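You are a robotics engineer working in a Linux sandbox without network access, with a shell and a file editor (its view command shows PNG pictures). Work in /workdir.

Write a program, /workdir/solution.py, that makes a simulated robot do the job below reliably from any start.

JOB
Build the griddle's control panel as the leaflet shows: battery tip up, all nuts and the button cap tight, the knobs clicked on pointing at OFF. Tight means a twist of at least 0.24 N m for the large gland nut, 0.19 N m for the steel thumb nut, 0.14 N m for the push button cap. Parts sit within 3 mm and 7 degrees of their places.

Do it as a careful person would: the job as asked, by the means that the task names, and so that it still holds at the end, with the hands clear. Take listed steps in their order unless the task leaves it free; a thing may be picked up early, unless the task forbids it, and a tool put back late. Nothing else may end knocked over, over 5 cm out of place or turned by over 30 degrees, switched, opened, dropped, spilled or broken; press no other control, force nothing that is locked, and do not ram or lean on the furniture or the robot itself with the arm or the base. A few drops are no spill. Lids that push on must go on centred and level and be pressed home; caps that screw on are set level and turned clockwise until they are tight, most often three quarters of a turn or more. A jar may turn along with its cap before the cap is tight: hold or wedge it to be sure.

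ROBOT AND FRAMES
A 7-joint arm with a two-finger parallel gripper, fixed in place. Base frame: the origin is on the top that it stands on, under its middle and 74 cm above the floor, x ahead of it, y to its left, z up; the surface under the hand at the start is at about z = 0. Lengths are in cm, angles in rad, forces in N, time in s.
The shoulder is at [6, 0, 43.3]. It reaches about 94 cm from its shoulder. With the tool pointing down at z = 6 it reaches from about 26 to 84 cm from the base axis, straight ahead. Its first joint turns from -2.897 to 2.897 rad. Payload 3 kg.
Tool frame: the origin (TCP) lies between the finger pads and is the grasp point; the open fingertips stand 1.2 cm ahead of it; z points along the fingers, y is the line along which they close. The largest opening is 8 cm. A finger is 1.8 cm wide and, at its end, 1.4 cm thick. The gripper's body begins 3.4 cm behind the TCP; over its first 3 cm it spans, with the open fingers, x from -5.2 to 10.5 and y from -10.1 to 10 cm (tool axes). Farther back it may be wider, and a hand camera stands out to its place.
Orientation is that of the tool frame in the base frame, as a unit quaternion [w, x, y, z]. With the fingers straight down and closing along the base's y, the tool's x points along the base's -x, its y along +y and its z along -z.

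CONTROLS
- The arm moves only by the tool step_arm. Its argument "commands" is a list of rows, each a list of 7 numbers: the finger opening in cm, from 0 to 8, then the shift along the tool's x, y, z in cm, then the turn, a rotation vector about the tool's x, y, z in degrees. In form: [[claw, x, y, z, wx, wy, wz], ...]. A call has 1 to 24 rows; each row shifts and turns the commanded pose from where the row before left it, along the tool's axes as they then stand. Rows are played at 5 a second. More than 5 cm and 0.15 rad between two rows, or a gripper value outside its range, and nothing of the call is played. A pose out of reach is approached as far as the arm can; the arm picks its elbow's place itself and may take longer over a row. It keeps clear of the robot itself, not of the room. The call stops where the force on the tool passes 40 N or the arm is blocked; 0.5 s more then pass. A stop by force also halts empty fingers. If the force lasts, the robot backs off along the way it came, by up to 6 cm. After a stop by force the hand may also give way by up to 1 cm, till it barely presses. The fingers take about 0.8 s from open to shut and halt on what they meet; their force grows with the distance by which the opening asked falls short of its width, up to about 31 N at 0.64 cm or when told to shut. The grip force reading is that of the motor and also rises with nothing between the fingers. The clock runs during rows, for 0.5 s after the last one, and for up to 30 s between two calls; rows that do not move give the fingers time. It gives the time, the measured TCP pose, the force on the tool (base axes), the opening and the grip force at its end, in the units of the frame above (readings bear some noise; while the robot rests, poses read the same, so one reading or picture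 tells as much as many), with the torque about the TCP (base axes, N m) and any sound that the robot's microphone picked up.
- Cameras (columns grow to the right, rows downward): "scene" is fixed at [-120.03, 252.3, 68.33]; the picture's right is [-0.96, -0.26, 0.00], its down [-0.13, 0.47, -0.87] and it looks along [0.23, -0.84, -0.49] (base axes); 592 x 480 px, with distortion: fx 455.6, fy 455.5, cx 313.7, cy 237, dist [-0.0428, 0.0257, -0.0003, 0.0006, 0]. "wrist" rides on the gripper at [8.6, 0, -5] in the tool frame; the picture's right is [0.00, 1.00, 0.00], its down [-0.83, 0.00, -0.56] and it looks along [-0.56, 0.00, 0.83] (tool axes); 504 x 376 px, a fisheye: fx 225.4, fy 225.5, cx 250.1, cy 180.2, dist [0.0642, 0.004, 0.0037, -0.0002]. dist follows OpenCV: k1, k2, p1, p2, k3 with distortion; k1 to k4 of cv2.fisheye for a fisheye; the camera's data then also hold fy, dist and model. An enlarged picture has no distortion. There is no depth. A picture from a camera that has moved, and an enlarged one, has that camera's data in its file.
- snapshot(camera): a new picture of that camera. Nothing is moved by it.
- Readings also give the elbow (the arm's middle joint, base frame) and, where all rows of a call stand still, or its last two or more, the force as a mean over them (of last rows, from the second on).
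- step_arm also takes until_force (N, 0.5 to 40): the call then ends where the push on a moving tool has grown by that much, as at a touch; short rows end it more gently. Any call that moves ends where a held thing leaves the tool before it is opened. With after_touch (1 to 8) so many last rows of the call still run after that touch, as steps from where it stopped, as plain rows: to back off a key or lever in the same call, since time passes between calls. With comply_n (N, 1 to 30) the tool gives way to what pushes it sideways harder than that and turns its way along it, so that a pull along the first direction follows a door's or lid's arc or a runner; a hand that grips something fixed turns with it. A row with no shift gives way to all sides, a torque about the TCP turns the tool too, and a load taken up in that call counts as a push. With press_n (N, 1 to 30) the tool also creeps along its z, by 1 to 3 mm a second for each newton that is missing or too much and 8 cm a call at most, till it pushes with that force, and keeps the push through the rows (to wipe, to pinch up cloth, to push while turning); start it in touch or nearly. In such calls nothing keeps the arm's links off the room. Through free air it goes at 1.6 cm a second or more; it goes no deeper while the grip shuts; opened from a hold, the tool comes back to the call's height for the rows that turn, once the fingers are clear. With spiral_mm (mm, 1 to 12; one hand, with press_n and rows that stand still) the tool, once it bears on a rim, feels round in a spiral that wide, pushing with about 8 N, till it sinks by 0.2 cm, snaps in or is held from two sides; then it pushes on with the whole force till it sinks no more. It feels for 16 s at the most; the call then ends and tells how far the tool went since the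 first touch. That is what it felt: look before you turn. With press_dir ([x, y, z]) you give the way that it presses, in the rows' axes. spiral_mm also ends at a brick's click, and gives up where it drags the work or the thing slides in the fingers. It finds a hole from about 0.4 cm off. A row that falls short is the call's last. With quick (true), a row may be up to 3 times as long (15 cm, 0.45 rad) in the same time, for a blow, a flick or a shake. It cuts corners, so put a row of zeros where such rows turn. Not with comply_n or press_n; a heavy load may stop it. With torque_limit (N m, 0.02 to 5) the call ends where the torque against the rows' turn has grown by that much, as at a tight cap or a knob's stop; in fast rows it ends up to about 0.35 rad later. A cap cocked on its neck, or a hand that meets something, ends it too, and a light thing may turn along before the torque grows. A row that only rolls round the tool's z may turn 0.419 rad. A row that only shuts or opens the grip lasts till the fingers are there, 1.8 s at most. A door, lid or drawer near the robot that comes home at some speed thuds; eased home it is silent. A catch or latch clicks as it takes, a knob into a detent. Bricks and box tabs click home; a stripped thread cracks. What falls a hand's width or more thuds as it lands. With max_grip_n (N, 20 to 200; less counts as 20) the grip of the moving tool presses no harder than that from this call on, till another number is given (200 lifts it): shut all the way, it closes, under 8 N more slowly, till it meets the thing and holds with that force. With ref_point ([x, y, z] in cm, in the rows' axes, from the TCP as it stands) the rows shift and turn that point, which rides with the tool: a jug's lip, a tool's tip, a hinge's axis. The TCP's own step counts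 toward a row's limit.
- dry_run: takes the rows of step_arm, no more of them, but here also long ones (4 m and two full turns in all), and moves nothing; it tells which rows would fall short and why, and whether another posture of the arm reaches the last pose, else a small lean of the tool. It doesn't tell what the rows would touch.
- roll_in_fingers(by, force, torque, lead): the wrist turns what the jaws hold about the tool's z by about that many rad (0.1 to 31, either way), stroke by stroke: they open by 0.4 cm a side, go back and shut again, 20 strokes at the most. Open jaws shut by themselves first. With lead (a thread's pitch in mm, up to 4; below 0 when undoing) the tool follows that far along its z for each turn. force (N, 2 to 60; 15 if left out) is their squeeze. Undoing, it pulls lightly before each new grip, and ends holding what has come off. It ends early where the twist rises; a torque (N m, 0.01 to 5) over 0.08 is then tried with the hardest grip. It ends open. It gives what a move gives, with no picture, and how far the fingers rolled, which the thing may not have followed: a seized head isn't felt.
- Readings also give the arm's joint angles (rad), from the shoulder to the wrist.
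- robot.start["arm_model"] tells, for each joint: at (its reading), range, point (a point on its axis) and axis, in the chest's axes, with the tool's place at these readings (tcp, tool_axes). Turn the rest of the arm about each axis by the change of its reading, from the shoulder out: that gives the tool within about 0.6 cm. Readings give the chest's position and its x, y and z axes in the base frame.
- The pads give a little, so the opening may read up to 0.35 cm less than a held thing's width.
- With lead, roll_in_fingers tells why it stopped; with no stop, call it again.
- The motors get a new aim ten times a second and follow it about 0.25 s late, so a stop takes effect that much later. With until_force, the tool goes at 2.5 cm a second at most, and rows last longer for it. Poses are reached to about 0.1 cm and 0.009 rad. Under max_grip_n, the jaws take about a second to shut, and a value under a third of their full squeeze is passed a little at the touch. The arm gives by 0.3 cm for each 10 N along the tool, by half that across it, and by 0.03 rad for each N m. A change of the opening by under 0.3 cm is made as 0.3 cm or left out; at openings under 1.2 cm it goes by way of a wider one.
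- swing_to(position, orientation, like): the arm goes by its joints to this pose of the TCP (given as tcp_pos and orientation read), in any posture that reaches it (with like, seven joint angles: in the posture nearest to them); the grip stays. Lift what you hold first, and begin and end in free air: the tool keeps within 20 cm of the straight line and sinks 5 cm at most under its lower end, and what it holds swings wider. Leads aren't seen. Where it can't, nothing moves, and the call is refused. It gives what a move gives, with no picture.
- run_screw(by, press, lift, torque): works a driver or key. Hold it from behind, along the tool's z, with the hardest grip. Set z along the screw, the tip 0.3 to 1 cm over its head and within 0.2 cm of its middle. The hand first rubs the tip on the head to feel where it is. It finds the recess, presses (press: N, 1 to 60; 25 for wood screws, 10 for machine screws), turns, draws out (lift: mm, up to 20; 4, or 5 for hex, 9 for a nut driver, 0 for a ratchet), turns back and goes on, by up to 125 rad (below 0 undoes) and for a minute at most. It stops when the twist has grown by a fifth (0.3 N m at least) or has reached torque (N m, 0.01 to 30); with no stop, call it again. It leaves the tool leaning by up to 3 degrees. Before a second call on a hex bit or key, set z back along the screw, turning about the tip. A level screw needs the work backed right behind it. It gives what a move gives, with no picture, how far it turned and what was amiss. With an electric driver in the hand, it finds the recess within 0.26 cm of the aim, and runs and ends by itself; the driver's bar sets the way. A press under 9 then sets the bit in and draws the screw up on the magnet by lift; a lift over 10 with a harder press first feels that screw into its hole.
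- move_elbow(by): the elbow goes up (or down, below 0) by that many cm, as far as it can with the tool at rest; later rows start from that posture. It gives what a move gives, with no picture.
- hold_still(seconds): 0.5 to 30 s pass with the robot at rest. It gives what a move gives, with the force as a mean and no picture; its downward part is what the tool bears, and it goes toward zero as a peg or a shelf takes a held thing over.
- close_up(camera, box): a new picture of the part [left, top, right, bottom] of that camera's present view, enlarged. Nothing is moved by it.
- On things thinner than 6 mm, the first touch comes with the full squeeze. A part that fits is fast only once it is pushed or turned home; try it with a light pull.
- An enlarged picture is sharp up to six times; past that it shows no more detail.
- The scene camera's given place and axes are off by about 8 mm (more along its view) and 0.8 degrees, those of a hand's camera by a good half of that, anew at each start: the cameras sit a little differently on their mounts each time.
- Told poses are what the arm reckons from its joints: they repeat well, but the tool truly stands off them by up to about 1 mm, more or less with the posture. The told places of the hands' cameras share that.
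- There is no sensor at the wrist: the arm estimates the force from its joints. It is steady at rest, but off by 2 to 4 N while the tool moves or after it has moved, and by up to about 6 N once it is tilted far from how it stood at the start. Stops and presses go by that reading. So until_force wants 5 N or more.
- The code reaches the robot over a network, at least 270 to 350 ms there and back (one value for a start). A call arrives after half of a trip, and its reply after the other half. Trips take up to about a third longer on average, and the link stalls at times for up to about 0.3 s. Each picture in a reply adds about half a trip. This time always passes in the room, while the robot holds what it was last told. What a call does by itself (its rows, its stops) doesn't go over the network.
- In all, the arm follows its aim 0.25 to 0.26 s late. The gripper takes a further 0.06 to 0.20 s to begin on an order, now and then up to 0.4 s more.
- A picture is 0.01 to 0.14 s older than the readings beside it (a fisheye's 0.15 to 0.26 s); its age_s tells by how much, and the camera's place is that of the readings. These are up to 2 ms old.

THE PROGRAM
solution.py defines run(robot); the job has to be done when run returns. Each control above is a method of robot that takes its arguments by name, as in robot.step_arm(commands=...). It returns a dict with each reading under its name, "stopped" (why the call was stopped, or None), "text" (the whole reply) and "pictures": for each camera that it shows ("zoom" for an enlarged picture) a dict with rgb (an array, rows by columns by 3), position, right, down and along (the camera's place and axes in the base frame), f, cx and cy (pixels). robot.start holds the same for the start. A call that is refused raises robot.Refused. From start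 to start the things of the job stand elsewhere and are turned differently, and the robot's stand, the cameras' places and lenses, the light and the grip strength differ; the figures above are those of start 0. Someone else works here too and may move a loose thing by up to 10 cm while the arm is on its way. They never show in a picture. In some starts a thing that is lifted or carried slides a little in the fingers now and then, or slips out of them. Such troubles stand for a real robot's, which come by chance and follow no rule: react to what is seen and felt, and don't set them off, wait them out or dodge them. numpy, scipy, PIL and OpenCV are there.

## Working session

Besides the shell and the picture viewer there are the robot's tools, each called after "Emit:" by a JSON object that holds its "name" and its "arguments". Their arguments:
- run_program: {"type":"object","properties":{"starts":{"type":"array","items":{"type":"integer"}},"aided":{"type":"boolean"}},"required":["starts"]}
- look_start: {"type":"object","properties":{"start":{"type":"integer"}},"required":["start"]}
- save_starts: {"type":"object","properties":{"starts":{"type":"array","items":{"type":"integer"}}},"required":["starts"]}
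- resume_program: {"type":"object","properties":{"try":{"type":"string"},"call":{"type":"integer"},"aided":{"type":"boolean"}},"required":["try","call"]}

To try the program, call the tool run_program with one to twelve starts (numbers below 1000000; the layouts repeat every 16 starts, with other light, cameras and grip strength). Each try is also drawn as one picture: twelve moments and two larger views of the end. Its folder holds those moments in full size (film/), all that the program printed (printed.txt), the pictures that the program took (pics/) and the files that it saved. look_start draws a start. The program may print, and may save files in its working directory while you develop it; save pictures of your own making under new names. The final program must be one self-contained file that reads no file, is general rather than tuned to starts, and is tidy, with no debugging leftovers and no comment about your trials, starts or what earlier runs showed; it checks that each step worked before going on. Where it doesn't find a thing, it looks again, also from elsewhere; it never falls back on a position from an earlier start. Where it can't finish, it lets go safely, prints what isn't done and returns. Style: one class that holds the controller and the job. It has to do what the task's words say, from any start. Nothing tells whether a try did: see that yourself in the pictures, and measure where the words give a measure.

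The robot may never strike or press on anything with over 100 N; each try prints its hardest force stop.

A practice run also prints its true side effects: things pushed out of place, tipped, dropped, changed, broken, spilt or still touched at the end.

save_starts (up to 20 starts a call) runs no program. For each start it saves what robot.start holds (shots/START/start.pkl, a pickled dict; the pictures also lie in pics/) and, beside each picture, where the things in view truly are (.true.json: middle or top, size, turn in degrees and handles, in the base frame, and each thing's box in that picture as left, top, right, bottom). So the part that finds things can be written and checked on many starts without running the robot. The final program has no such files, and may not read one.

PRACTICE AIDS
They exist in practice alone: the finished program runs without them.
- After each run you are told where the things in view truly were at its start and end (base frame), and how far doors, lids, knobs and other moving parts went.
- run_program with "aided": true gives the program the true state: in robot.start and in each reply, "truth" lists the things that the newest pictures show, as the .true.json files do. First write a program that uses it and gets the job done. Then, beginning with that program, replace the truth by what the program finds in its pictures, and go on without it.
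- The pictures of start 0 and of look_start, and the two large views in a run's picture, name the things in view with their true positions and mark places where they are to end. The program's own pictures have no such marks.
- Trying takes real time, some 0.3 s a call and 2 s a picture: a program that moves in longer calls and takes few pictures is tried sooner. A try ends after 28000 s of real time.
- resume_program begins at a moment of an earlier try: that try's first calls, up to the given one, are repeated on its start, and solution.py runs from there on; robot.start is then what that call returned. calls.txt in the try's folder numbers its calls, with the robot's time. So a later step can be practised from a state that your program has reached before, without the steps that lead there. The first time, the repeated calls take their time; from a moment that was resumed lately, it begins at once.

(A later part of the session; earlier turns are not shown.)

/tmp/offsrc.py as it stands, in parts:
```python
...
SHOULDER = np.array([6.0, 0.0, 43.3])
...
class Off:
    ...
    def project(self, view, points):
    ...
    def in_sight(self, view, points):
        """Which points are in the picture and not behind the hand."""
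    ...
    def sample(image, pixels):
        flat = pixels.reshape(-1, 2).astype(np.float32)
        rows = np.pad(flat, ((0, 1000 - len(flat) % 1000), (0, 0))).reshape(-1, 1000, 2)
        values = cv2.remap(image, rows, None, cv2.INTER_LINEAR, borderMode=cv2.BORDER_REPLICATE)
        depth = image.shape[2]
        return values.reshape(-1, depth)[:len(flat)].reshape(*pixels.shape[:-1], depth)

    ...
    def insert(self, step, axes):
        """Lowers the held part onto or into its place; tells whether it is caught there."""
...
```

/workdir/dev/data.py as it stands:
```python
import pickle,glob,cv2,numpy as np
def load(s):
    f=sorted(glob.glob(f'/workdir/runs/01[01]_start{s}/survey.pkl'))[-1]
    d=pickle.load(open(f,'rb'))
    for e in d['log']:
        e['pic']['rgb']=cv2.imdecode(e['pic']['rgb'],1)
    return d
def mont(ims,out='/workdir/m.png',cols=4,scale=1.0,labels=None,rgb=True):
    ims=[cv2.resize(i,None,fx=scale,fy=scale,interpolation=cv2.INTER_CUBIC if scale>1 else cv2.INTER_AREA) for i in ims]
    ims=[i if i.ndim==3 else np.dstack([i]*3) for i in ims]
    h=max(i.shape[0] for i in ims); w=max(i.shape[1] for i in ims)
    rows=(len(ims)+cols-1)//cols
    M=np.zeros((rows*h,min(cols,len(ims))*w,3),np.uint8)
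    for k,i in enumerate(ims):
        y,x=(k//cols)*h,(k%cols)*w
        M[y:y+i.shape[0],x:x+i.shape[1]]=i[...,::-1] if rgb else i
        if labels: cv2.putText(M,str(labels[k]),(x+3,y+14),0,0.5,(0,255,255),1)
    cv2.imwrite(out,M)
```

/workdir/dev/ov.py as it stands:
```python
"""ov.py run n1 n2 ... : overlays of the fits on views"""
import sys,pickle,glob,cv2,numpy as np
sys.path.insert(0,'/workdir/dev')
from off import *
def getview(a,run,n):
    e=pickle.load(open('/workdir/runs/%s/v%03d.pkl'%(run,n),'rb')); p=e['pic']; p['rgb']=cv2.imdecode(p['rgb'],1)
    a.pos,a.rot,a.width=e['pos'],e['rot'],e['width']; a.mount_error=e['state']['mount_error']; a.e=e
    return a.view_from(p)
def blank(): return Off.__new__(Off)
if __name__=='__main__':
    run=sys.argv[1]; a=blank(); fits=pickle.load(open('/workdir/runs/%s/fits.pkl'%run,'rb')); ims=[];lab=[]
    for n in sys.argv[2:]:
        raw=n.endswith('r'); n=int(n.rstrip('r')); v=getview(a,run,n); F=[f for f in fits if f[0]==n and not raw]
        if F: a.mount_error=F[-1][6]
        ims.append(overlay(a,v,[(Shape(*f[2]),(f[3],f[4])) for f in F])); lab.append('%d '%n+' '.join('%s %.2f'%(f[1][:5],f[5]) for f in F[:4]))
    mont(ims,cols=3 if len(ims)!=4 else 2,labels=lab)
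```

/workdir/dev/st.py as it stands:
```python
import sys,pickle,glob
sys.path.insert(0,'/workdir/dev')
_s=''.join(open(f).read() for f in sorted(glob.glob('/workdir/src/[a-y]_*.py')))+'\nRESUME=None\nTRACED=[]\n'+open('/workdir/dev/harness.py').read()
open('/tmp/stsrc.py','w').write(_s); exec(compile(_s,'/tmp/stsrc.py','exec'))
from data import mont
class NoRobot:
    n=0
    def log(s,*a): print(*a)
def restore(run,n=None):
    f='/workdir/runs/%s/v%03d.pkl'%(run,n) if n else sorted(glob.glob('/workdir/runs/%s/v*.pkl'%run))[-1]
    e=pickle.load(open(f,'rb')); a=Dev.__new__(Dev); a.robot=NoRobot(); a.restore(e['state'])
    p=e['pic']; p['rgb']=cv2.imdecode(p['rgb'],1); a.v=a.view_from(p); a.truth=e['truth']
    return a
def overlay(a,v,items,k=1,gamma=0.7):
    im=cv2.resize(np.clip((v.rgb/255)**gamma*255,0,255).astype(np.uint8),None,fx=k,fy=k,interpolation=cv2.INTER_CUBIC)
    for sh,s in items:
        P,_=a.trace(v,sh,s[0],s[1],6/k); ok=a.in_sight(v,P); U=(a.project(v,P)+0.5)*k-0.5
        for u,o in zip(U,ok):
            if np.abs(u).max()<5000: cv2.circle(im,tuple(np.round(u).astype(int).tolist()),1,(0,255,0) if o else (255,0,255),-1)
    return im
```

```bash
cd /workdir; for d in runs/*; do if [ -f $d/log.txt ]; then echo -n "$(basename $d) t=$(grep -c '^< take True' $d/log.txt) l=$(grep -c 'left the tool' $d/log.txt); "; fi; done; echo; sed -n 810,925p runs/020_start6/log.txt | cut -c1-190 | grep -v "^> \|^< look\|locate\|swing\|stock" 
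```

```text
012_start1 t=4 l=0; 013_start1 t=0 l=0; 014_start1 t=2 l=0; 015_start1 t=0 l=0; 016_start0 t=2 l=0; 016_start1 t=2 l=0; 016_start11 t=2 l=0; 016_start14 t=1 l=0; 016_start5 t=2 l=0; 016_start9 t=1 l=0; 017_start0 t=0 l=0; 017_start1 t=0 l=0; 017_start2 t=0 l=0; 017_start3 t=0 l=0; 017_start4 t=0 l=0; 017_start5 t=0 l=0; 017_start6 t=0 l=0; 017_start7 t=0 l=0; 018_start10 t=0 l=0; 018_start11 t=0 l=0; 018_start12 t=0 l=0; 018_start13 t=0 l=0; 018_start14 t=0 l=0; 018_start15 t=0 l=0; 018_start8 t=0 l=0; 018_start9 t=0 l=0; 019_start1 t=7 l=0; 019_start3 t=5 l=0; 019_start5 t=7 l=0; 019_start9 t=5 l=1; 020_start0 t=4 l=0; 020_start2 t=6 l=1; 020_start6 t=15 l=0; 020_start8 t=12 l=2; 
< line_up  cpu 1.4 ('held', array([ 0.12, -0.08,  1.63]), array([-0., -0., -1.]))
  #501 t1052 step 1r c0.0 [0.05 0.09 3.83 -0d] > 40.45 -23.41 11.32 F -2 -1 -0.7 Tz 0.14 w3.43  
  #502 t1055 step until=7.0 9r c0.0 [-0.00 0.00 2.04 0d] > 40.53 -23.48 9.65 F 2 -0 0.5 Tz 0.15 w3.41 STOP in row 9: the force on the tool changed by as much as was asked; the commanded pos 
< insert True cpu 0.0 ('held', array([ 0.12, -0.08,  1.63]), array([-0., -0., -1.]))
  #503 t1056 step 1r c4.6 [0.00 0.00 0.00 0d] > 40.42 -23.37 9.68 F -1 -0 -0.5 Tz 0.15 w4.61  
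  #504 t1057 step 2r c4.6 [0.00 -0.01 -3.50 0d] > 40.36 -23.39 13.20 F -1 -1 -1.6 Tz -0.03 w4.61  
< go_to_turn 0.5235987755982988 cpu 0.5 
  #508 t1062 step 1r c0.0 [0.00 0.00 0.00 0d] > 40.40 -23.47 13.35 F -1 0 -2.5 Tz -0.01 w0.00  
  #509 t1063 step 1r c0.0 [-0.03 -0.04 0.73 0d] > 40.42 -23.47 12.66 F -3 0 -0.3 Tz 0.06 w0.00  
  #510 t1066 step until=24.0 24r c0.0 [-0.01 -0.04 2.34 0d] > 40.42 -23.58 11.97 F -2 -0 -0.4 Tz 0.01 w0.05 STOP in row 15: the force on the tool passed its limit at 40 N (the readings are f
  #511 t1068 step 2r c0.0 [-0.00 0.07 -3.15 0d] > 40.38 -23.46 15.14 F -2 -0 -1.8 Tz -0.01 w0.00  {'stops so far': '1, the hardest at 40 N'}
  #512 t1069 step 1r c4.6 [0.00 0.00 0.00 0d] > 40.39 -23.47 15.11 F -2 0 -1.8 Tz -0.01 w4.63  {'stops so far': '1, the hardest at 40 N'}
< click True cpu 0.5 
< check_panel True cpu 1.2 
< finish True cpu 2.4 
< try_step True cpu 5.8 
CHECKPOINT 517 before knob
  #523 t1089 step until=7.0 15r c4.6 [-0.04 0.06 7.35 -0d] > 5.82 -33.01 3.86 F -2 0 -0.6 Tz 0.17 w4.63  {'stops so far': '1, the hardest at 40 N'}
  #524 t1091 step until=7.0 6r c4.6 [-0.05 0.06 1.76 -0d] > 5.95 -33.05 2.12 F -2 0 0.1 Tz 0.24 w4.63  {'stops so far': '1, the hardest at 40 N'}
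  #525 t1092 step 1r c0.0 [0.00 0.00 0.00 0d] > 5.95 -33.04 2.11 F -2 0 -0.1 Tz 0.24 w3.50  {'stops so far': '1, the hardest at 40 N'}
  #526 t1095 step 6r c0.0 [-0.00 -0.06 -9.89 -0d] > 5.85 -32.99 11.97 F -2 -0 -2.1 Tz 0.02 w3.50  {'stops so far': '1, the hardest at 40 N'}
< take True cpu 2.0 ('held', array([-0.  , -0.07,  1.71]), array([-0.,  0., -1.]))
     fit KNOB v529 s0.56 33.29 -23.40 13.50 d -0.01 0.01 0.02 yaw 178.6 tilt 0.1
< line_up  cpu 1.2 ('held', array([ 0.02, -0.06,  1.71]), array([-0., -0., -1.]))
  #531 t1101 step 1r c0.0 [0.16 0.04 3.80 -1d] > 33.29 -23.18 11.41 F -0 1 -0.8 Tz 0.04 w3.50  {'stops so far': '1, the hardest at 40 N'}
  #532 t1103 step until=7.0 9r c0.0 [-0.01 0.00 2.05 0d] > 33.34 -23.29 10.81 F -1 -3 0.9 Tz -0.05 w3.50 STOP in row 5: the force on the tool changed by as much as was asked; the commanded p
  #533 t1107 step press=8.0 spira=3.0 press=[0.0017328026333803346, -0.000997310858196986, 0.9999980013810459] 4r c0.0 [0.00 0.00 0.00 0d] > 33.33 -23.41 9.62 F -2 -2 0.3 Tz 0.07 w3.50 STOP 
< feel_round None cpu 0.0 ('held', array([ 0.02, -0.06,  1.71]), array([-0., -0., -1.]))
< insert True cpu 0.0 ('held', array([ 0.02, -0.06,  1.71]), array([-0., -0., -1.]))
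  #534 t1108 step 1r c4.6 [0.00 0.00 0.00 0d] > 33.32 -23.41 9.61 F -2 -1 0.4 Tz 0.07 w4.61  {'stops so far': '1, the hardest at 40 N'}
  #535 t1110 step 2r c4.6 [0.03 -0.01 -3.50 0d] > 33.28 -23.40 13.09 F -1 -1 -1.6 Tz 0.02 w4.61  {'stops so far': '1, the hardest at 40 N'}
< go_to_turn 0.5235987755982988 cpu 0.6 
  #539 t1114 step 1r c0.0 [0.00 0.00 0.00 0d] > 33.26 -23.24 13.38 F -1 -0 -2.1 Tz 0.06 w0.00  {'stops so far': '1, the hardest at 40 N'}
  #540 t1115 step 1r c0.0 [-0.07 -0.05 0.84 -0d] > 33.19 -23.28 12.52 F -2 0 -0.5 Tz 0.15 w0.00  {'stops so far': '1, the hardest at 40 N'}
  #541 t1119 step until=24.0 23r c0.0 [-0.09 0.01 2.28 0d] > 33.20 -23.38 11.97 F -1 0 -1.0 Tz 0.15 w0.00 STOP in row 15: the force on the tool changed by as much as was asked; the commanded
  #542 t1120 step 2r c0.0 [0.02 0.09 -3.07 0d] > 33.27 -23.32 15.04 F -0 -1 -2.0 Tz 0.12 w0.00  {'stops so far': '1, the hardest at 40 N'}
  #543 t1122 step 1r c4.6 [0.00 0.00 0.00 0d] > 33.28 -23.32 15.01 F -0 -1 -2.0 Tz 0.13 w4.63  {'stops so far': '1, the hardest at 40 N'}
< click False cpu 0.6 
< go_to_turn 0.5235987755982988 cpu 0.5 
  #547 t1126 step 1r c0.0 [0.00 0.00 0.00 0d] > 33.22 -23.23 13.35 F -1 -1 0.2 Tz 0.22 w0.00  {'stops so far': '1, the hardest at 40 N'}
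  #548 t1127 step 1r c0.0 [-0.13 -0.03 0.90 0d] > 33.28 -23.39 12.47 F -2 -0 -0.8 Tz 0.28 w0.00  {'stops so far': '1, the hardest at 40 N'}
  #549 t1131 step until=27.0 24r c0.0 [0.03 0.02 2.32 0d] > 33.24 -23.38 11.99 F -2 0 -0.7 Tz 0.08 w0.00 STOP in row 14: the force on the tool changed by as much as was asked; the commanded 
  #550 t1132 step 2r c0.0 [0.00 0.02 -2.96 0d] > 33.26 -23.32 14.89 F -1 -1 -1.8 Tz -0.05 w0.00  {'stops so far': '1, the hardest at 40 N'}
  #551 t1133 step 1r c4.6 [0.00 0.00 0.00 0d] > 33.27 -23.33 14.88 F -0 -1 -1.6 Tz -0.06 w4.54  {'stops so far': '1, the hardest at 40 N'}
< click False cpu 0.6 
< go_to_turn 0.5235987755982988 cpu 0.6 
  #555 t1138 step 1r c0.0 [0.00 0.00 0.00 0d] > 33.22 -23.24 13.33 F -1 0 0.2 Tz 0.09 w0.00  {'stops so far': '1, the hardest at 40 N'}
  #556 t1139 step 1r c0.0 [-0.13 -0.02 0.86 0d] > 33.31 -23.40 12.50 F -2 1 -0.2 Tz 0.07 w0.00  {'stops so far': '1, the hardest at 40 N'}
  #557 t1143 step until=30.0 24r c0.0 [0.05 -0.02 2.33 0d] > 33.28 -23.40 11.98 F -2 1 0.0 Tz 0.12 w0.00 STOP in row 17: the force on the tool changed by as much as was asked; the commanded 
  #558 t1144 step 2r c0.0 [0.04 0.02 -2.99 0d] > 33.25 -23.35 14.96 F -3 0 -0.4 Tz 0.13 w0.00  {'stops so far': '1, the hardest at 40 N'}
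  #559 t1146 step 1r c4.6 [0.00 0.00 0.00 0d] > 33.26 -23.35 14.96 F -3 -0 -0.6 Tz 0.13 w4.56  {'stops so far': '1, the hardest at 40 N'}
< click False cpu 0.6 
< finish True cpu 2.6 
< try_step True cpu 6.2 
```

```bash
cd /workdir; grep -n -B7 -A3 "left the tool" runs/019_start9/log.txt | cut -c1-200; echo; awk '/^> tighten/{p=1} p{print} /^< tighten/{p=0}' runs/020_start6/log.txt | grep -v "c4.4\|c3.3\|c4.2\|^>\|swing\|locate\|look_at" | sed -e 's/STOP in row/S/' -e 's/: the torque.*//' | awk '{ if ($0 ~ /^  #/) { n=split($0,a," > "); split(a[2],b," "); printf "%s %s z%s Fz%s Tz%s %s %s %s\n", $1, $(NF>0?4:4), b[3], b[7], b[9], b[10], b[11], b[12] } else print }' | cut -c1-60 | paste - - - | head -70
```

```text
164-< find  cpu 3.1 
165-> take ('thumb nut', array([ 29.7 , -16.99,   0.4 ])) ('thumb nut', -13.5)
166-  #89 swing 29.7 -17.0 11.2
167-     locate THUMB_NUT v91 s0.55 29.75 -17.07 0.40 d 0.04 -0.08 0.00 yaw 0.0 tilt 0.0
168-  #92 t187 step until=7.0 16r c3.3 [-0.04 0.10 7.52 0d] > 29.79 -17.11 3.66 F 1 3 0.6 Tz -0.07 w3.38  
169-  #93 t189 step until=7.0 6r c3.3 [-0.00 -0.06 1.66 0d] > 29.76 -17.06 1.98 F 0 2 -0.2 Tz 0.01 w3.38  
170-  #94 t191 step 1r c0.0 [0.00 0.00 0.00 0d] > 29.77 -17.06 1.98 F 0 3 -1.3 Tz 0.07 w2.25  
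171:  #95 t192 step 6r c0.0 [-0.02 -0.02 -10.02 0d] > 29.79 -17.01 11.04 F 0 0 -0.8 Tz -0.11 w0.00 STOP in row 6: the held thing left the tool; the commanded pose is now the measured one 
172-< take False cpu 0.9 
173-> find thumb nut
174-  #96 swing 24.1 -25.9 28.0

#128 12 z Fz Tz   	< go_to_turn 4.4505895925855405 cpu 1.2 	#133 torqu=0.27 z6.58 Fz3.7 Tz0.05 w3.31  
#135 torqu=0.27 z6.54 Fz-0.3 Tz0.14 w3.19  	#137 torqu=0.27 z6.38 Fz1.1 Tz-0.02 w3.17  	#139 torqu=0.27 z6.31 Fz-1.0 Tz0.08 w3.19 S 12
#141 2r z6.34 Fz-1.8 Tz-0.01 w3.24  	#142 1r z6.34 Fz0.1 Tz0.12 w3.19  	#143 1r z6.34 Fz-0.3 Tz0.45 w3.22  
#144 1r z6.35 Fz-0.4 Tz0.32 w3.26  	#145 1r z6.36 Fz-1.1 Tz0.28 w3.31  	#146 1r z6.36 Fz2.3 Tz0.21 w3.31  
#147 1r z6.36 Fz-0.3 Tz0.18 w3.31  	#148 1r z6.35 Fz2.7 Tz0.12 w3.26  	#149 1r z6.36 Fz-1.0 Tz0.00 w3.19  
#150 1r z6.36 Fz2.2 Tz0.47 w3.19  	< resists True cpu 0.0 	< tighten True cpu 1.6 
#175 12 z Fz Tz   	< go_to_turn 4.4505895925855405 cpu 0.9 	#180 torqu=0.27 z6.62 Fz3.2 Tz0.15 w3.17  
#182 torqu=0.27 z6.48 Fz0.5 Tz0.15 w3.19  	#184 torqu=0.27 z6.44 Fz2.4 Tz0.04 w3.17  	#186 torqu=0.27 z6.31 Fz-0.5 Tz-0.20 w3.19  
#188 torqu=0.27 z6.28 Fz1.5 Tz0.21 w3.22 S 4	#190 2r z6.37 Fz3.2 Tz0.02 w3.24  	#191 1r z6.36 Fz0.4 Tz0.13 w3.19  
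#192 1r z6.36 Fz-0.4 Tz0.49 w3.24  	#193 1r z6.36 Fz3.0 Tz0.44 w3.29  	#194 1r z6.37 Fz1.0 Tz0.26 w3.31  
#195 1r z6.36 Fz3.1 Tz0.31 w3.31  	#196 1r z6.37 Fz-0.1 Tz0.14 w3.31  	#197 1r z6.36 Fz-0.3 Tz0.07 w3.24  
#198 1r z6.35 Fz-0.8 Tz0.24 w3.19  	#199 1r z6.35 Fz-0.7 Tz0.51 w3.22  	< resists True cpu 0.0 
< tighten True cpu 1.2 	#279 12 z Fz Tz   	#281 12 z Fz Tz   
< go_to_turn 4.4505895925855405 cpu 0.6 	#286 torqu=0.27 z8.79 Fz2.0 Tz0.06 w2.23  	#288 torqu=0.27 z8.68 Fz3.4 Tz0.12 w2.23  
#290 torqu=0.27 z8.65 Fz2.7 Tz0.12 w2.23  	#292 torqu=0.27 z8.55 Fz2.3 Tz0.06 w2.23  	#294 torqu=0.27 z8.39 Fz1.6 Tz0.14 w2.23  
#296 torqu=0.27 z8.23 Fz-0.5 Tz0.07 w2.26  	#298 torqu=0.27 z8.24 Fz2.6 Tz0.08 w2.23  	#300 torqu=0.27 z8.27 Fz2.2 Tz0.19 w2.23  
#302 torqu=0.27 z8.29 Fz-0.7 Tz0.11 w2.28 S 5	#304 2r z8.37 Fz0.5 Tz0.08 w2.30  	#305 1r z8.37 Fz-0.9 Tz0.18 w2.30  
#306 1r z8.36 Fz0.0 Tz0.08 w2.26  	#307 1r z8.36 Fz0.4 Tz0.23 w2.23  	#308 1r z8.36 Fz-1.0 Tz0.25 w2.26  
#309 1r z8.36 Fz-1.0 Tz0.24 w2.28  	#310 1r z8.36 Fz-0.8 Tz0.17 w2.33  	#311 1r z8.36 Fz-0.2 Tz0.26 w2.33  
#312 1r z8.35 Fz-0.6 Tz0.00 w2.30  	#313 1r z8.35 Fz-0.4 Tz0.10 w2.26  	< resists False cpu 0.0 
#315 torqu=0.27 z8.19 Fz0.4 Tz0.04 w2.33  	#317 torqu=0.27 z8.31 Fz-1.1 Tz0.17 w2.26 S 4	#319 2r z8.31 Fz-0.4 Tz0.11 w2.33  
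#320 1r z8.31 Fz0.6 Tz0.21 w2.30  	#321 1r z8.31 Fz-0.9 Tz0.10 w2.28  	#322 1r z8.30 Fz-0.6 Tz0.19 w2.23  
#323 1r z8.30 Fz-0.5 Tz0.38 w2.26  	#324 1r z8.29 Fz-0.9 Tz0.31 w2.30  	#325 1r z8.30 Fz-0.9 Tz0.16 w2.33  
#326 1r z8.29 Fz-1.4 Tz0.23 w2.33  	#327 1r z8.30 Fz-0.5 Tz0.07 w2.30  	#328 1r z8.30 Fz-1.7 Tz0.08 w2.28  
< resists True cpu 0.0 	< tighten True cpu 0.9 	< go_to_turn 4.4505895925855405 cpu 1.2 
#357 torqu=0.27 z8.83 Fz5.5 Tz-0.02 w2.23  	#359 torqu=0.27 z8.79 Fz6.0 Tz0.07 w2.23  	#361 torqu=0.27 z8.56 Fz-0.2 Tz0.07 w2.23  
#363 torqu=0.27 z8.52 Fz2.7 Tz0.15 w2.23  	#365 torqu=0.27 z8.49 Fz2.0 Tz0.16 w2.23  	#367 torqu=0.27 z8.39 Fz5.7 Tz0.28 w2.23  
#369 torqu=0.27 z8.33 Fz3.2 Tz0.08 w2.23  	#371 torqu=0.27 z8.30 Fz2.5 Tz0.14 w2.23  	#373 torqu=0.27 z8.20 Fz-0.6 Tz-0.08 w2.23  
#375 torqu=0.27 z8.23 Fz-1.1 Tz-0.11 w2.26  	#377 torqu=0.27 z8.25 Fz0.1 Tz-0.01 w2.26  	#379 torqu=0.27 z8.37 Fz-1.3 Tz0.40 w2.26 S 4
#381 2r z8.40 Fz-0.4 Tz0.03 w2.26  	#382 1r z8.40 Fz-0.8 Tz0.23 w2.23  	#383 1r z8.40 Fz-0.8 Tz0.32 w2.26  
#384 1r z8.40 Fz0.5 Tz0.28 w2.28  	#385 1r z8.40 Fz-1.0 Tz0.22 w2.30  	#386 1r z8.37 Fz-0.4 Tz0.23 w2.33  
#387 1r z8.37 Fz-1.2 Tz0.13 w2.30  	#388 1r z8.37 Fz-0.7 Tz0.08 w2.28  	#389 1r z8.37 Fz0.2 Tz0.21 w2.23  
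#390 1r z8.37 Fz0.2 Tz0.41 w2.23  	< resists True cpu 0.0 	< tighten True cpu 1.5 
#418 12 z Fz Tz   	#420 12 z Fz Tz   	#423 12 z Fz Tz   
< go_to_turn 4.4505895925855405 cpu 0.8 	#429 torqu=0.27 z8.88 Fz0.5 Tz-0.02 w3.12  	#431 torqu=0.27 z8.70 Fz-0.1 Tz0.05 w3.12  
#433 torqu=0.27 z8.61 Fz-1.5 Tz0.14 w3.07 S 16	#435 2r z8.77 Fz-1.3 Tz0.08 w3.05  	#436 1r z8.77 Fz-0.8 Tz0.44 w3.07  
#437 1r z8.77 Fz-0.8 Tz0.32 w3.12  	#438 1r z8.77 Fz-0.6 Tz0.34 w3.12  	#439 1r z8.77 Fz-1.3 Tz0.24 w3.12  
#440 1r z8.76 Fz-2.0 Tz0.22 w3.07  	#441 1r z8.76 Fz-1.9 Tz0.12 w3.02  	#442 1r z8.76 Fz-1.0 Tz0.68 w3.02  
#443 1r z8.76 Fz-0.4 Tz0.46 w3.07  	< resists True cpu 0.0 	< tighten True cpu 1.1 
```

```bash
cd /workdir; for s in 0 2 6 8; do echo "== $s"; awk '/^> look_at_fitted/{sub(/> look_at_fitted /,""); n=$0; getline; printf "%s %s z%s dxy %s %s | ", n, $4, $7, $9, $10}' runs/020_start$s/log.txt | sed -e "s/[(')]//g" -e 's/valve //g' -e 's/seal //g' | fold -w 220; echo; done; sed -n 202,318p runs/020_start8/log.txt | grep -v "stock\|spot\|locate TRAY" | cut -c1-150 | head -60
```

```text
== 0
spindle, 0.0 s0.82 z-0.04 dxy 0.03 -0.03 | spindle, 7.2 s0.86 z0.02 dxy -0.05 -0.04 | bush, 0.0 s0.55 z-0.04 dxy 0.02 0.02 | bush, 7.2 s0.77 z0.31 dxy 0.19 0.08 | 
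== 2
spindle, 0.0 s0.78 z-0.04 dxy -0.01 -0.07 | spindle, 7.2 s0.83 z-0.07 dxy -0.03 0.06 | bush, 0.0 s0.72 z0.21 dxy 0.10 0.07 | bush, 7.2 s0.59 z0.09 dxy -0.01 -0.12 | gland nut, 0.0 s0.70 z0.40 dxy 0.01 -0.04 | gland nut, 
0.0 s0.80 z0.42 dxy -0.01 -0.05 | gland nut, 0.0 s0.71 z0.08 dxy -0.04 -0.05 | gland nut, 7.2 s0.49 z0.38 dxy -0.01 -0.03 | 
== 6
spindle, 0.0 s0.84 z-0.03 dxy 0.05 -0.02 | spindle, 7.2 s0.80 z0.05 dxy 0.03 -0.04 | bush, 0.0 s0.67 z0.07 dxy -0.02 0.02 | bush, 7.2 s0.58 z-0.05 dxy -0.01 -0.01 | gland nut, 0.0 s0.73 z0.46 dxy -0.03 0.08 | gland nut, 
0.0 s0.80 z0.44 dxy 0.04 -0.02 | gland nut, 0.0 s0.46 z-0.04 dxy -0.01 -0.02 | gland nut, 7.2 s0.67 z0.39 dxy 0.00 -0.03 | gland nut, 7.2 s0.78 z0.46 dxy 0.06 -0.05 | gland nut, 7.2 s0.72 z0.03 dxy 0.03 -0.10 | battery, 
-7.8 s0.76 z-0.02 dxy 0.00 -0.04 | fascia, 0.0 s0.77 z5.24 dxy 0.03 -0.01 | thumb nut, -13.5 s0.78 z0.58 dxy 0.04 0.02 | thumb nut, -13.5 s0.79 z0.58 dxy 0.07 -0.02 | thumb nut, -13.5 s0.82 z0.00 dxy 0.06 -0.05 | thumb n
ut, 13.5 s0.77 z0.61 dxy -0.06 -0.03 | thumb nut, 13.5 s0.74 z0.60 dxy 0.09 -0.02 | thumb nut, 13.5 s0.70 z-0.02 dxy -0.01 -0.05 | button cap, -7.8 s0.78 z0.26 dxy 0.03 -0.00 | button cap, -7.8 s0.81 z0.24 dxy 0.03 0.02 
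| button cap, -7.8 s0.72 z-0.08 dxy 0.06 -0.04 | bezel, 0.0 s0.74 z-0.08 dxy -0.03 0.05 | bezel, 7.2 s0.47 z-0.04 dxy -0.02 0.03 | knob, 0.0 s0.44 z0.17 dxy 0.07 -0.02 | knob, 0.0 s0.30 z0.18 dxy 0.02 -0.03 | knob, 0.0 s
0.64 z-0.07 dxy -0.07 -0.01 | knob, 7.2 s0.47 z0.09 dxy 0.01 -0.08 | knob, 7.2 s0.54 z0.00 dxy 0.02 -0.10 | knob, 7.2 s0.52 z0.02 dxy 0.03 -0.11 | knob, 7.2 s0.40 z0.08 dxy -0.00 -0.05 | 
== 8
spindle, 0.0 s0.82 z-0.10 dxy -0.02 0.01 | spindle, 7.2 s0.84 z-0.08 dxy 0.01 0.03 | bush, 0.0 s0.77 z0.24 dxy -0.17 0.11 | bush, 7.2 s0.76 z0.06 dxy 0.01 0.03 | gland nut, 0.0 s0.76 z0.48 dxy 0.04 -0.03 | gland nut, 0.0
 s0.75 z0.48 dxy 0.06 0.07 | gland nut, 0.0 s0.64 z-0.05 dxy 0.05 0.03 | gland nut, 7.2 s0.77 z0.51 dxy 0.01 -0.04 | gland nut, 7.2 s0.75 z0.50 dxy 0.01 0.05 | gland nut, 7.2 s0.56 z-0.11 dxy 0.05 -0.01 | battery, -7.8 s
0.77 z0.00 dxy 0.06 0.06 | fascia, 0.0 s0.77 z5.19 dxy -0.10 -0.08 | thumb nut, -13.5 s0.75 z0.55 dxy -0.09 0.02 | thumb nut, -13.5 s0.81 z0.65 dxy 0.06 0.09 | thumb nut, -13.5 s0.79 z0.04 dxy 0.06 0.10 | 
CHECKPOINT 110 before seal bush
> try_step ('seal bush', 7.2) 
  #111 swing 28.4 43.2 22.8 [0.9, 0.2, 0.1, 2.4, 1.1, 0.7, -0.4] 
  #112 swing 32.7 51.7 28.0 [1.1, 0.5, 0.0, 1.7, -0.0, 1.3, 0.0] 
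> take ('seal bush', array([41.53, 36.9 ,  0.4 ])) ('seal bush', 7.2)
< take False cpu 0.6 
< try_step False cpu 1.1 
> try_step ('seal bush', 7.2) 
  #114 swing 32.7 51.8 28.1 [1.1, 0.5, 0.0, 1.7, -0.0, 1.3, 0.0] 
> take ('seal bush', array([41.55, 36.9 ,  0.4 ])) ('seal bush', 7.2)
< take False cpu 0.6 
< try_step False cpu 1.0 
> try_step ('seal bush', 7.2) 
  #116 swing 32.7 51.8 28.1 [1.1, 0.5, 0.0, 1.7, -0.0, 1.3, 0.0] 
> take ('seal bush', array([41.55, 36.9 ,  0.4 ])) ('seal bush', 7.2)
< take False cpu 0.5 
< try_step False cpu 1.0 
> try_step ('seal bush', 7.2) 
  #118 swing 24.6 49.2 28.0 [1.3, 0.2, -0.0, 2.2, -0.5, 0.9, -1.0] 
> take ('seal bush', array([41.4, 36.8,  0.4])) ('seal bush', 7.2)
< take False cpu 0.6 
< try_step False cpu 1.0 
> try_step ('seal bush', 7.2) 
  #120 swing 26.5 51.4 28.0 [1.3, 0.3, -0.0, 2.0, -0.3, 1.1, -0.7] 
> take ('seal bush', array([41.47, 36.89,  0.4 ])) ('seal bush', 7.2)
< take False cpu 0.6 
< try_step False cpu 1.0 
> try_step ('seal bush', 7.2) 
  #122 swing 23.9 46.2 28.1 [1.2, 0.1, 0.0, 2.5, -0.7, 0.6, -1.3] 
> take ('seal bush', array([41.36, 36.75,  0.4 ])) ('seal bush', 7.2)
< take False cpu 0.6 
< try_step False cpu 1.0 
> try_step ('seal bush', 7.2) 
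  #124 swing 24.7 43.1 28.0 [1.1, -0.0, -0.0, 2.6, -0.8, 0.3, -1.8] 
> take ('seal bush', array([41.41, 36.7 ,  0.4 ])) ('seal bush', 7.2)
< take False cpu 0.5 
< try_step False cpu 1.0 
> try_step ('seal bush', 7.2) 
  #126 swing 32.5 51.6 28.1 [1.1, 0.5, 0.0, 1.7, -0.0, 1.3, 0.0] 
> take ('seal bush', array([41.56, 36.91,  0.4 ])) ('seal bush', 7.2)
< take False cpu 0.5 
< try_step False cpu 0.9 
> try_step ('seal bush', 7.2) 
  #128 swing 35.9 46.7 28.1 [0.9, 0.3, 0.0, 2.0, 0.3, 1.1, 0.7] 
> take ('seal bush', array([41.66, 36.8 ,  0.4 ])) ('seal bush', 7.2)
  #130 swing 41.6 41.2 11.2 [0.9, 0.8, 0.0, 1.8, -0.4, 1.1, -0.4] 
     locate BUSH v132 s0.89 41.49 36.80 0.40 d -0.17 0.00 -0.00 yaw 0.0 tilt 0.0
  #133 t257 step until=7.0 16r c2.6 [0.03 0.13 7.72 0d] > 41.46 37.21 4.67 F -0 1 2.1 Tz 0.03 w2.54  
  #134 t259 step until=7.0 6r c2.6 [-0.85 -0.03 1.57 0d] > 41.51 37.08 2.92 F -1 0 3.9 Tz 0.21 w2.54  
  #135 t261 step 1r c0.0 [0.00 0.00 0.00 0d] > 41.51 37.07 2.93 F -1 -0 3.5 Tz 0.17 w1.46  
  #136 t263 step 6r c0.0 [1.20 0.02 -9.79 0d] > 41.42 41.16 11.85 F -0 1 0.8 Tz 0.05 w1.46  
< take True cpu 0.8 ('held', array([-1.09,  0.02,  2.3 ]), array([ 0.52,  0.  , -0.85]))
> line_up ('seal bush', 7.2)
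< line_up None cpu 0.0 ('held', array([-1.09,  0.02,  2.3 ]), array([ 0.52,  0.  , -0.85]))
> put_down
  #137 swing 19.0 51.1 12.1 [1.4, 0.7, -0.0, 1.9, -0.3, 1.0, -0.4] 
  #139 t275 step until=7.0 17r c0.0 [-0.03 0.06 8.47 -0d] > 20.92 47.17 4.80 F -2 0 2.4 Tz 0.09 w1.46  
  #140 t279 step until=6.0 15r c0.0 [-1.16 0.04 1.83 0d] > 20.89 47.29 2.93 F 0 0 2.4 Tz 0.07 w1.46 STOP in row 15: the force on the tool changed by a
  #141 t280 step 1r c2.6 [0.00 0.00 0.00 0d] > 20.89 47.28 2.92 F 0 0 2.1 Tz 0.06 w2.56  
  #142 t282 step 6r c2.6 [1.07 0.07 -10.05 0d] > 18.84 51.03 12.04 F -0 -1 1.7 Tz 0.03 w2.56  
```

```bash
cd /workdir; cat dev/off.py | head -30; cat > dev/top.py <<'E'
import sys,glob,os
sys.path.insert(0,'/workdir/dev')
from ov import *
ims=[];lab=[]
for s in range(16):
    run=('017_start%d' if s<8 else '018_start%d')%s
    fs=sorted(glob.glob('/workdir/runs/%s/v*.pkl'%run)); a=blank()
    last=pickle.load(open(fs[-1],'rb'))['state']
    _,P,R,_=last['panel']
    xs=np.arange(-75,75,0.4); ys=np.arange(45,-35,-0.4)
    G=np.stack(np.meshgrid(xs,ys),-1); W=P+np.concatenate([G,np.zeros(G.shape[:2]+(1,))],-1)@R.T
    out=np.zeros(G.shape[:2]+(3,)); best=np.full(G.shape[:2],1e9)
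    for f in fs[:4]:
        v=getview(a,run,int(os.path.basename(f)[1:4]))
        ok=a.in_sight(v,W); px=a.project(v,W); d=np.linalg.norm(px-v.centre,axis=-1)+1e6*~ok
        m=(d<best)&ok; out[m]=a.sample(v.rgb,px)[m]; best=np.minimum(best,d)
    out=out.astype(np.uint8).copy()
    for c,r in ((SHOULDER,80),(SHOULDER,25)):
        q=(c-P)@R; cv2.circle(out,(int((q[0]+75)/0.4),int((45-q[1])/0.4)),int(r/0.4),(255,0,0),1)
    cv2.putText(out,str(s),(3,14),0,0.5,(255,255,0),1)
    ims.append(out)
im=np.vstack([np.hstack(ims[i:i+4]) for i in range(0,16,4)])
cv2.imwrite('/workdir/m.png',im[...,::-1]); print(im.shape)
E
python dev/top.py
```

```text
import sys,time; sys.path.insert(0,'/workdir/dev')
from data import *
np.set_printoptions(precision=2,suppress=True,linewidth=200)
import glob,os
_src=''.join(open('/workdir/src/'+f).read() for f in ('a_head.py','a_shapes.py'))+'\nclass Off:\n    pass\n'+''.join(open(f).read() for f in sorted(glob.glob('/workdir/src/[c-y]_*.py')))
open('/tmp/offsrc.py','w').write(_src); exec(compile(_src,'/tmp/offsrc.py','exec'))
CAL=pickle.load(open('/workdir/dev/cal1.pkl','rb'))
def mk(s,cal=True):
    a=Off(); a.mount_error=CAL[s][:6].copy() if cal else np.zeros(6); a.width=8.0; a.d=load(s)
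    a.T={}
    for t in a.d['truth']: a.T.setdefault(t['name'],[]).append(t)
    return a
def vw(a,e):
    a.pos,a.rot=e['pos'],e['rot']; return a.view_from(e['pic'])
def views(a,tag): return [vw(a,e) for e in a.d['log'] if e['tag']==tag]
def overlay(a,v,items,k=1,crop=None,gamma=0.7):
    im=cv2.resize(np.clip((v.rgb/255)**gamma*255,0,255).astype(np.uint8),None,fx=k,fy=k,interpolation=cv2.INTER_CUBIC); U=None
    for sh,s in items:
        P,_=a.trace(v,sh,s[0],s[1],6/k); ok=a.in_sight(v,P); U=(a.project(v,P)+0.5)*k-0.5
        for u,o in zip(U,ok):
            if np.abs(u).max()<5000: cv2.circle(im,tuple(np.round(u).astype(int).tolist()),1,(0,255,0) if o else (255,0,255),-1)
    if crop: u=(U.min(0)+U.max(0))/2; im=cv2.getRectSubPix(im,(crop,crop),(float(u[0]),float(u[1])))
    return im
(800, 1500, 3)
```

View /workdir/m.png

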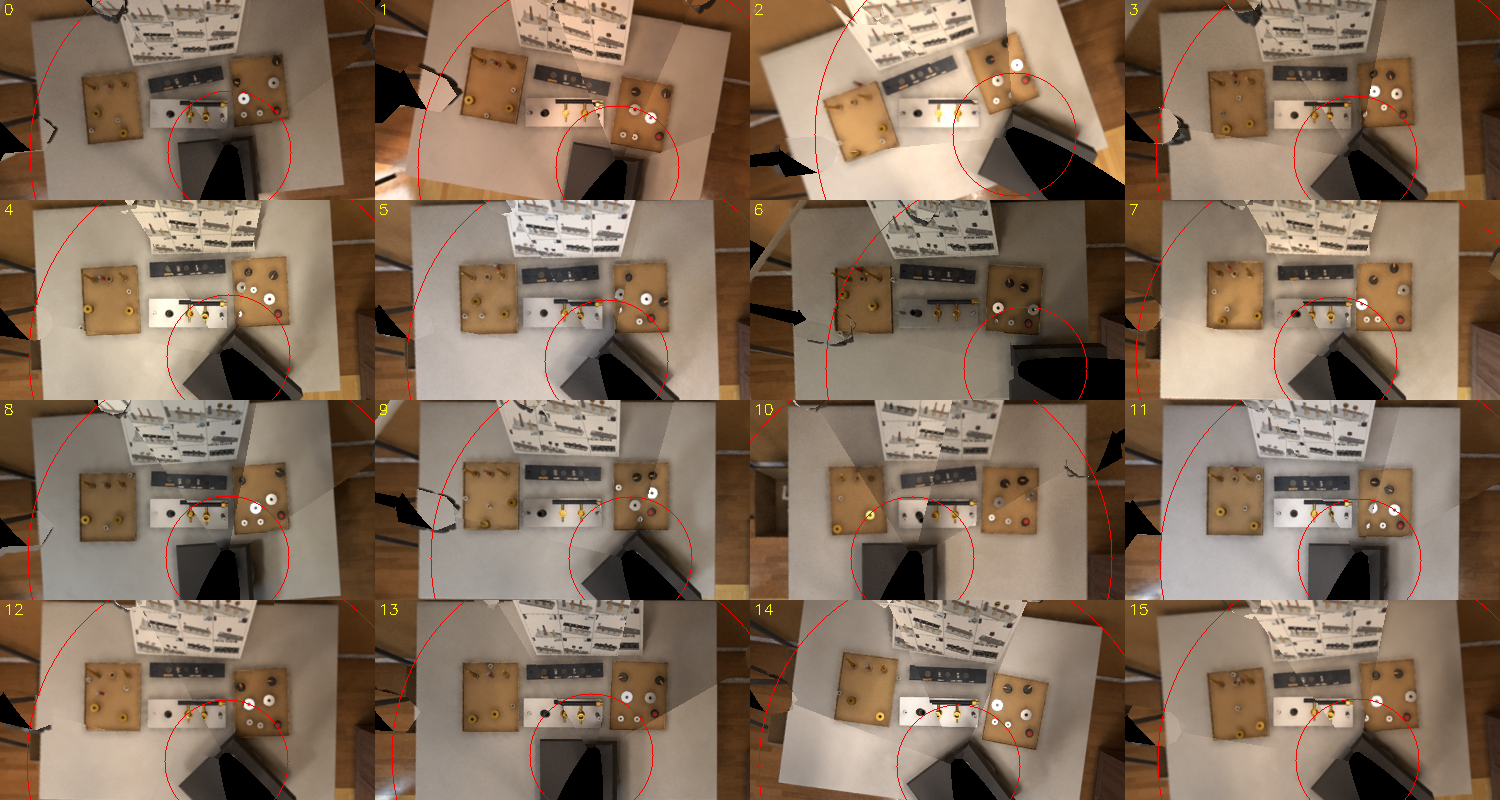

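```bash
cd /workdir; cat > /tmp/bat.py <<'E'
import sys,glob,os
sys.path.insert(0,'/workdir/dev')
from ov import *
ims=[]
for s in range(16):
    run=('017_start%d' if s<8 else '018_start%d')%s
    fs=sorted(glob.glob('/workdir/runs/%s/v*.pkl'%run)); a=blank()
    last=pickle.load(open(fs[-1],'rb'))['state']
    B=[t for t in last['loose'] if t[1]=='battery']
    best=None
    for f in fs[4:]:
        v=getview(a,run,int(os.path.basename(f)[1:4])); a.mount_error=last['mount_error']
        if not B: break
        p=B[0][2]+(0,0,2.5)
        if a.in_sight(v,p[None]).all():
            u=a.project(v,np.array([p-(0,0,2.5),p+(0,0,2.5)])); L=np.linalg.norm(u[0]-u[1])
            if best is None or L>best[0]: best=(L,v,u.mean(0))
    if best is None: ims.append(np.zeros((180,180,3),np.uint8)); continue
    im=cv2.getRectSubPix(best[1].rgb,(70,70),tuple(map(float,best[2])))
    ims.append(cv2.resize(np.clip((im/255)**0.7*255,0,255).astype(np.uint8),(180,180),interpolation=cv2.INTER_CUBIC))
im=np.vstack([np.hstack(ims[i:i+8]) for i in range(0,16,8)])
cv2.imwrite('/workdir/m.png',im[...,::-1])
E
python /tmp/bat.py
```

```text
(no output)
```

View /workdir/m.png

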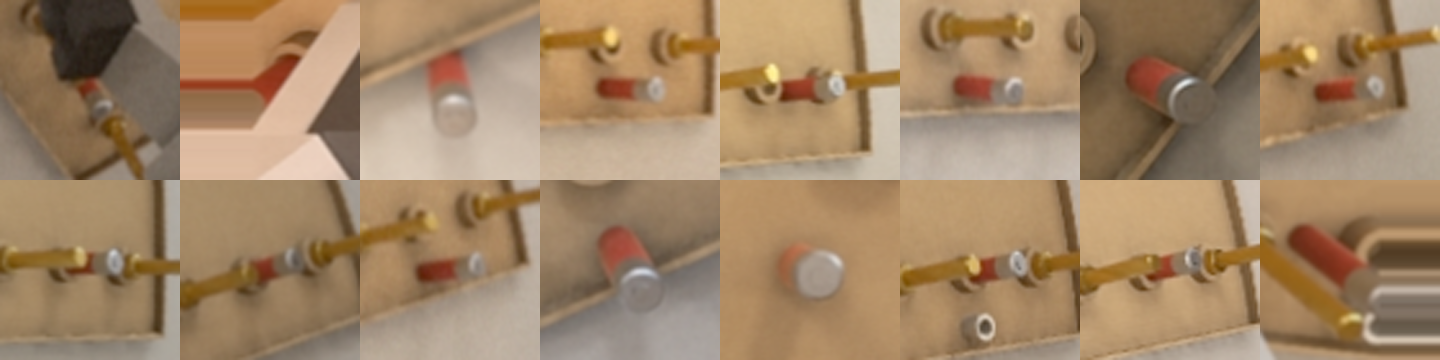

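```bash
cd /workdir; grep -h "heard" runs/020_start*/log.txt | sed -e 's/ > .*STOP/ STOP/' -e 's/press=\[[^]]*\]//' | cut -c1-260; grep -h "swing.*\(thud\|snap\|click\)" runs/020_start*/log.txt; grep -h "#533" runs/020_start6/log.txt | cut -c150-500; grep -h "spira" runs/020_start[028]/log.txt | sed -e 's/press=\[[^]]*\]//' | cut -c1-330
```

```text
  #510 t1066 step until=24.0 24r c0.0 [-0.01 -0.04 2.34 0d] STOP in row 15: the force on the tool passed its limit at 40 N (the readings are from a {'heard': 'snap', 'stops so far': '1, the hardest at 40 N'}
  #533 t1107 step press=8.0 spira=3.0  4r c0.0 [0.00 0.00 0.00 0d] STOP in row 4: it sank and bears again, or is held from two sides; the commanded pose i {'the tool went since the first touch': '[-0.02, -0.12, -1.2]', 'heard': 'snap', 'stops so far': '1, the 
3.41 9.62 F -2 -2 0.3 Tz 0.07 w3.50 STOP in row 4: it sank and bears again, or is held from two sides; the commanded pose i {'the tool went since the first touch': '[-0.02, -0.12, -1.2]', 'heard': 'snap', 'stops so far': '1, the hardest at 40 N'}
  #406 t776 step press=8.0 spira=3.0  4r c0.0 [0.00 0.00 0.00 0d] > 24.97 11.36 6.95 F 3 -1 5.2 Tz -0.72 w5.60  {'the tool went since the first touch': '[-0.13, -0.01, -0.31]'}
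```

```bash
cd /workdir; cat build.py dev/plan.py dev/playall.py | head -120
```

```text
"""build.py final | build.py MAIN.py [run_dir call]"""
import sys,glob,base64,zlib,re
src=''.join(open(f).read() for f in sorted(glob.glob('/workdir/src/[a-y]_*.py')))
if sys.argv[1]=='final':
    out=src+open('/workdir/src/z_run.py').read()
else:
    res=None
    if len(sys.argv)>2: res=(int(sys.argv[3]),base64.b64encode(zlib.compress(open('/workdir/runs/%s/c%03d.pkl'%(sys.argv[2],int(sys.argv[3])),'rb').read())).decode())
    T="survey check_panel check_spot take line_up look_at_held look_at_place insert feel_round tighten resists click go_to_turn slide_fascia look_at_fitted put_down try_step check_fascia stand_up finish".split()
    out=src+'\nRESUME=%r\nTRACED=%r\n'%(res,T)+open('/workdir/dev/harness.py').read()+open(sys.argv[1]).read()
open('/workdir/solution.py','w').write(out); compile(out,'solution.py','exec'); print(len(out.splitlines()),'lines')
"""Offline kinematic play-through of the job on the surveyed layouts (no vision, no physics)."""
import sys,re,time; sys.path.insert(0,'/workdir/dev')
from st import *
def layout(s):
    run=glob.glob('/workdir/runs/01[78]_start%d'%s)[0]
    return pickle.load(open(sorted(glob.glob(run+'/c*.pkl'))[-1],'rb'))
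class Kin:
    class Refused(Exception): pass
    n=0; t=0.0; verbose=False
    def __init__(s,a): s.a=a; s.q=a.joints.copy(); s.pos,s.rot=a.pos,a.rot; s.w=8.0; s.notes=[]
    def log(s,*x):
        if s.verbose: print(*x)
    def reply(s,stop=None):
        x,y,z,w=Rotation.from_matrix(s.rot).as_quat(); s.n+=1; s.t+=0.9
        return {'orientation':[w,x,y,z],'tcp_pos':s.pos,'joint angles':s.q,'width':s.w,'contact_force':[0,0,0],'wrist_torque':[0,0,0],'stopped':stop,'text':''}
    def track(s,q,pos,rot):
        o=s.a.postures(pos,rot)
        if not len(o): return None
        d=np.linalg.norm(o-q,axis=1); return o[d.argmin()] if d.min()<0.9 else None
    def walk(s,rows,fine=False):
        pos,rot=s.pos,s.rot
        for r in rows:
            n=max(1,int(np.linalg.norm(r[1:4])/2),int(np.linalg.norm(r[4:])/8)) if fine else 1
            p0,r0=pos,rot
            for k in range(1,n+1):
                pos=p0+r0@np.array(r[1:4])*k/n; rot=r0@turned_by(np.radians(r[4:])*k/n); yield r,pos,rot
    def dry_run(s,commands):
        q=s.q
        for r,pos,rot in s.walk(commands,True):
            q=s.track(q,pos,rot)
            if q is None: return {'would fall short':'x'}
        return {}
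    def step_arm(s,commands,**k):
        a=s.a; assert 0<len(commands)<=24
        for r,pos,rot in s.walk(commands):
            roll=np.linalg.norm(r[4:6])<1e-6 and np.linalg.norm(r[1:3])<1e-6
            assert np.linalg.norm(r[1:4])<=5 and np.radians(np.linalg.norm(r[4:]))<=(0.419 if roll else 0.15),r
            if r[0]>0: s.w=r[0]
            else: s.w=2*a.part_now.radius-0.05
            q=s.q.copy(); q[6]+=np.radians(r[6])
            if not roll or abs(r[6])<1e-6 or abs(q[6])>2.897: q=s.track(s.q,pos,rot)
            if q is None: s.notes.append('short at %s'%pos.round(1)); return s.reply()
            s.t+=0.2
            stop=a.contact(s,pos,rot,r,k)
            if stop: return s.reply(stop)
            s.q,s.pos,s.rot=q,pos,rot
        return s.reply()
    def swing_to(s,position,orientation,like):
        s.t+=0.5+np.abs(np.array(like)-s.q).max(); s.q=np.array(like); s.pos,s.rot,_,_=s.a.forward(s.q); return s.reply()
class Sim(Dev):
    step_now=part_now=None; turned=0; z=None
    def checkpoint(s,*a): pass
    def contact(s,k,pos,rot,r,o):
        st=s.step_now
        if st is None: return None
        if s.part_now is FASCIA_PART and r[0]==8 and o.get('until_force')==6 and pos[2]<2.6: return 'touch'
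        if o.get('press_n') and r[0]==8:
            t=[t for t in s.loose if t.part is FASCIA_PART][0]; s.forget(t); s.loose.append(t._replace(pos=t.pos+0.33*(pos-k.pos)))
        if s.held and 'until_force' in o and r[3]>0:
            foot=pos+rot@s.held.pos
            if np.linalg.norm((foot-s.on_panel(st.x))[:2])<1 and foot[2]<st.seat+(0.25 if st.torque else 0): return 'touch'
        if 'torque_limit' in o and r[0]==0:
            s.turned+=np.radians(r[6])
            if s.turned>(38 if st.part is THUMB_PART else 17): return 'torque'
    def snapshot(s): s.robot.t+=0.5; return s.view_at(s.pos,s.rot)
    def zoom(s,p,h): return s.snapshot()
    def locate(s,v,sh,pos,rot,*a,**k): return Sighting(pos,rot,0.9)
    fit=locate
    def look_at_fitted(s,st): return Loose(st.part,s.on_panel(st.x,st.seat+(0.6 if st.torque and s.turned<10 else 0)),s.panel.rot)
    def as_loose(s,v,part,seen): return Loose(part,seen.pos,seen.rot)
    def pointer_near(s,v,pos,axes,d): return axes
    def resists(s,*a): return True
    def click(s,*a): super().click(*a); return True
    def missing(s,p): return 0
    def take_stock(s,*a): pass
    def check_leaflet(s,*a): pass
    def check_tray(s,i,aside=(0,0,0)):
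        if not s.go_look(s.trays[i].pos,36.0,aside): s.robot.notes.append('no tray look %d'%i)
    def check_fascia(s,*a):
        if not s.go_look([t for t in s.loose if t.part is FASCIA_PART][0].pos,32.0): s.robot.notes.append('no fascia look')
    def try_step(s,st,k):
        s.tries+=1; return super().try_step(st,k)
    def put_down(s):
        lean=np.degrees(np.arccos(min(1,-s.held.rot[2,2]))); r=super().put_down(); s.robot.notes.append('down %s %.0f %s'%(s.part_now.name,lean,r)); return r
    def slide_fascia(s,t):
        super().slide_fascia(t); s.robot.notes.append('slide %.1f'%np.linalg.norm([u for u in s.loose if u.part is FASCIA_PART][0].pos-t.pos))
    def go_to_turn(s,st,*a):
        r=super().go_to_turn(st,*a)
        if not a and r<2.5: s.robot.notes.append('%s stroke %.1f'%(st.part.name[:3],r))
        return r
def make(s):
    a=Sim.__new__(Sim); a.wall=None; a.restore(layout(s)); a.robot=Kin(a); a.reply=a.robot.reply()
    if a.wall is None or True: a.wall=block(a.panel,(-200,40,-50),(200,90,200))
    return a
import sys; sys.path.insert(0,'dev')
from plan import *
from multiprocessing import Pool
def go(s):
    a=make(s); t0=time.process_time()
    for step in STEPS:
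        a.part_now=step.part; a.step_now=step; a.turned=0
        if any(t.part is step.part for t in a.loose):
            try: a.do_step(step)
            except Failure as e: a.robot.notes.append('FAIL '+str(e)); a.held=None
        a.done.append(step)
    return '%d t%.0f cpu%.0f %s\n    %s'%(s,a.robot.t,time.process_time()-t0,a.summary,a.robot.notes[:14])
with Pool(2) as p:
    for r in p.imap(go,[int(x) for x in sys.argv[1:]] or range(16)): print(r,flush=True)
```

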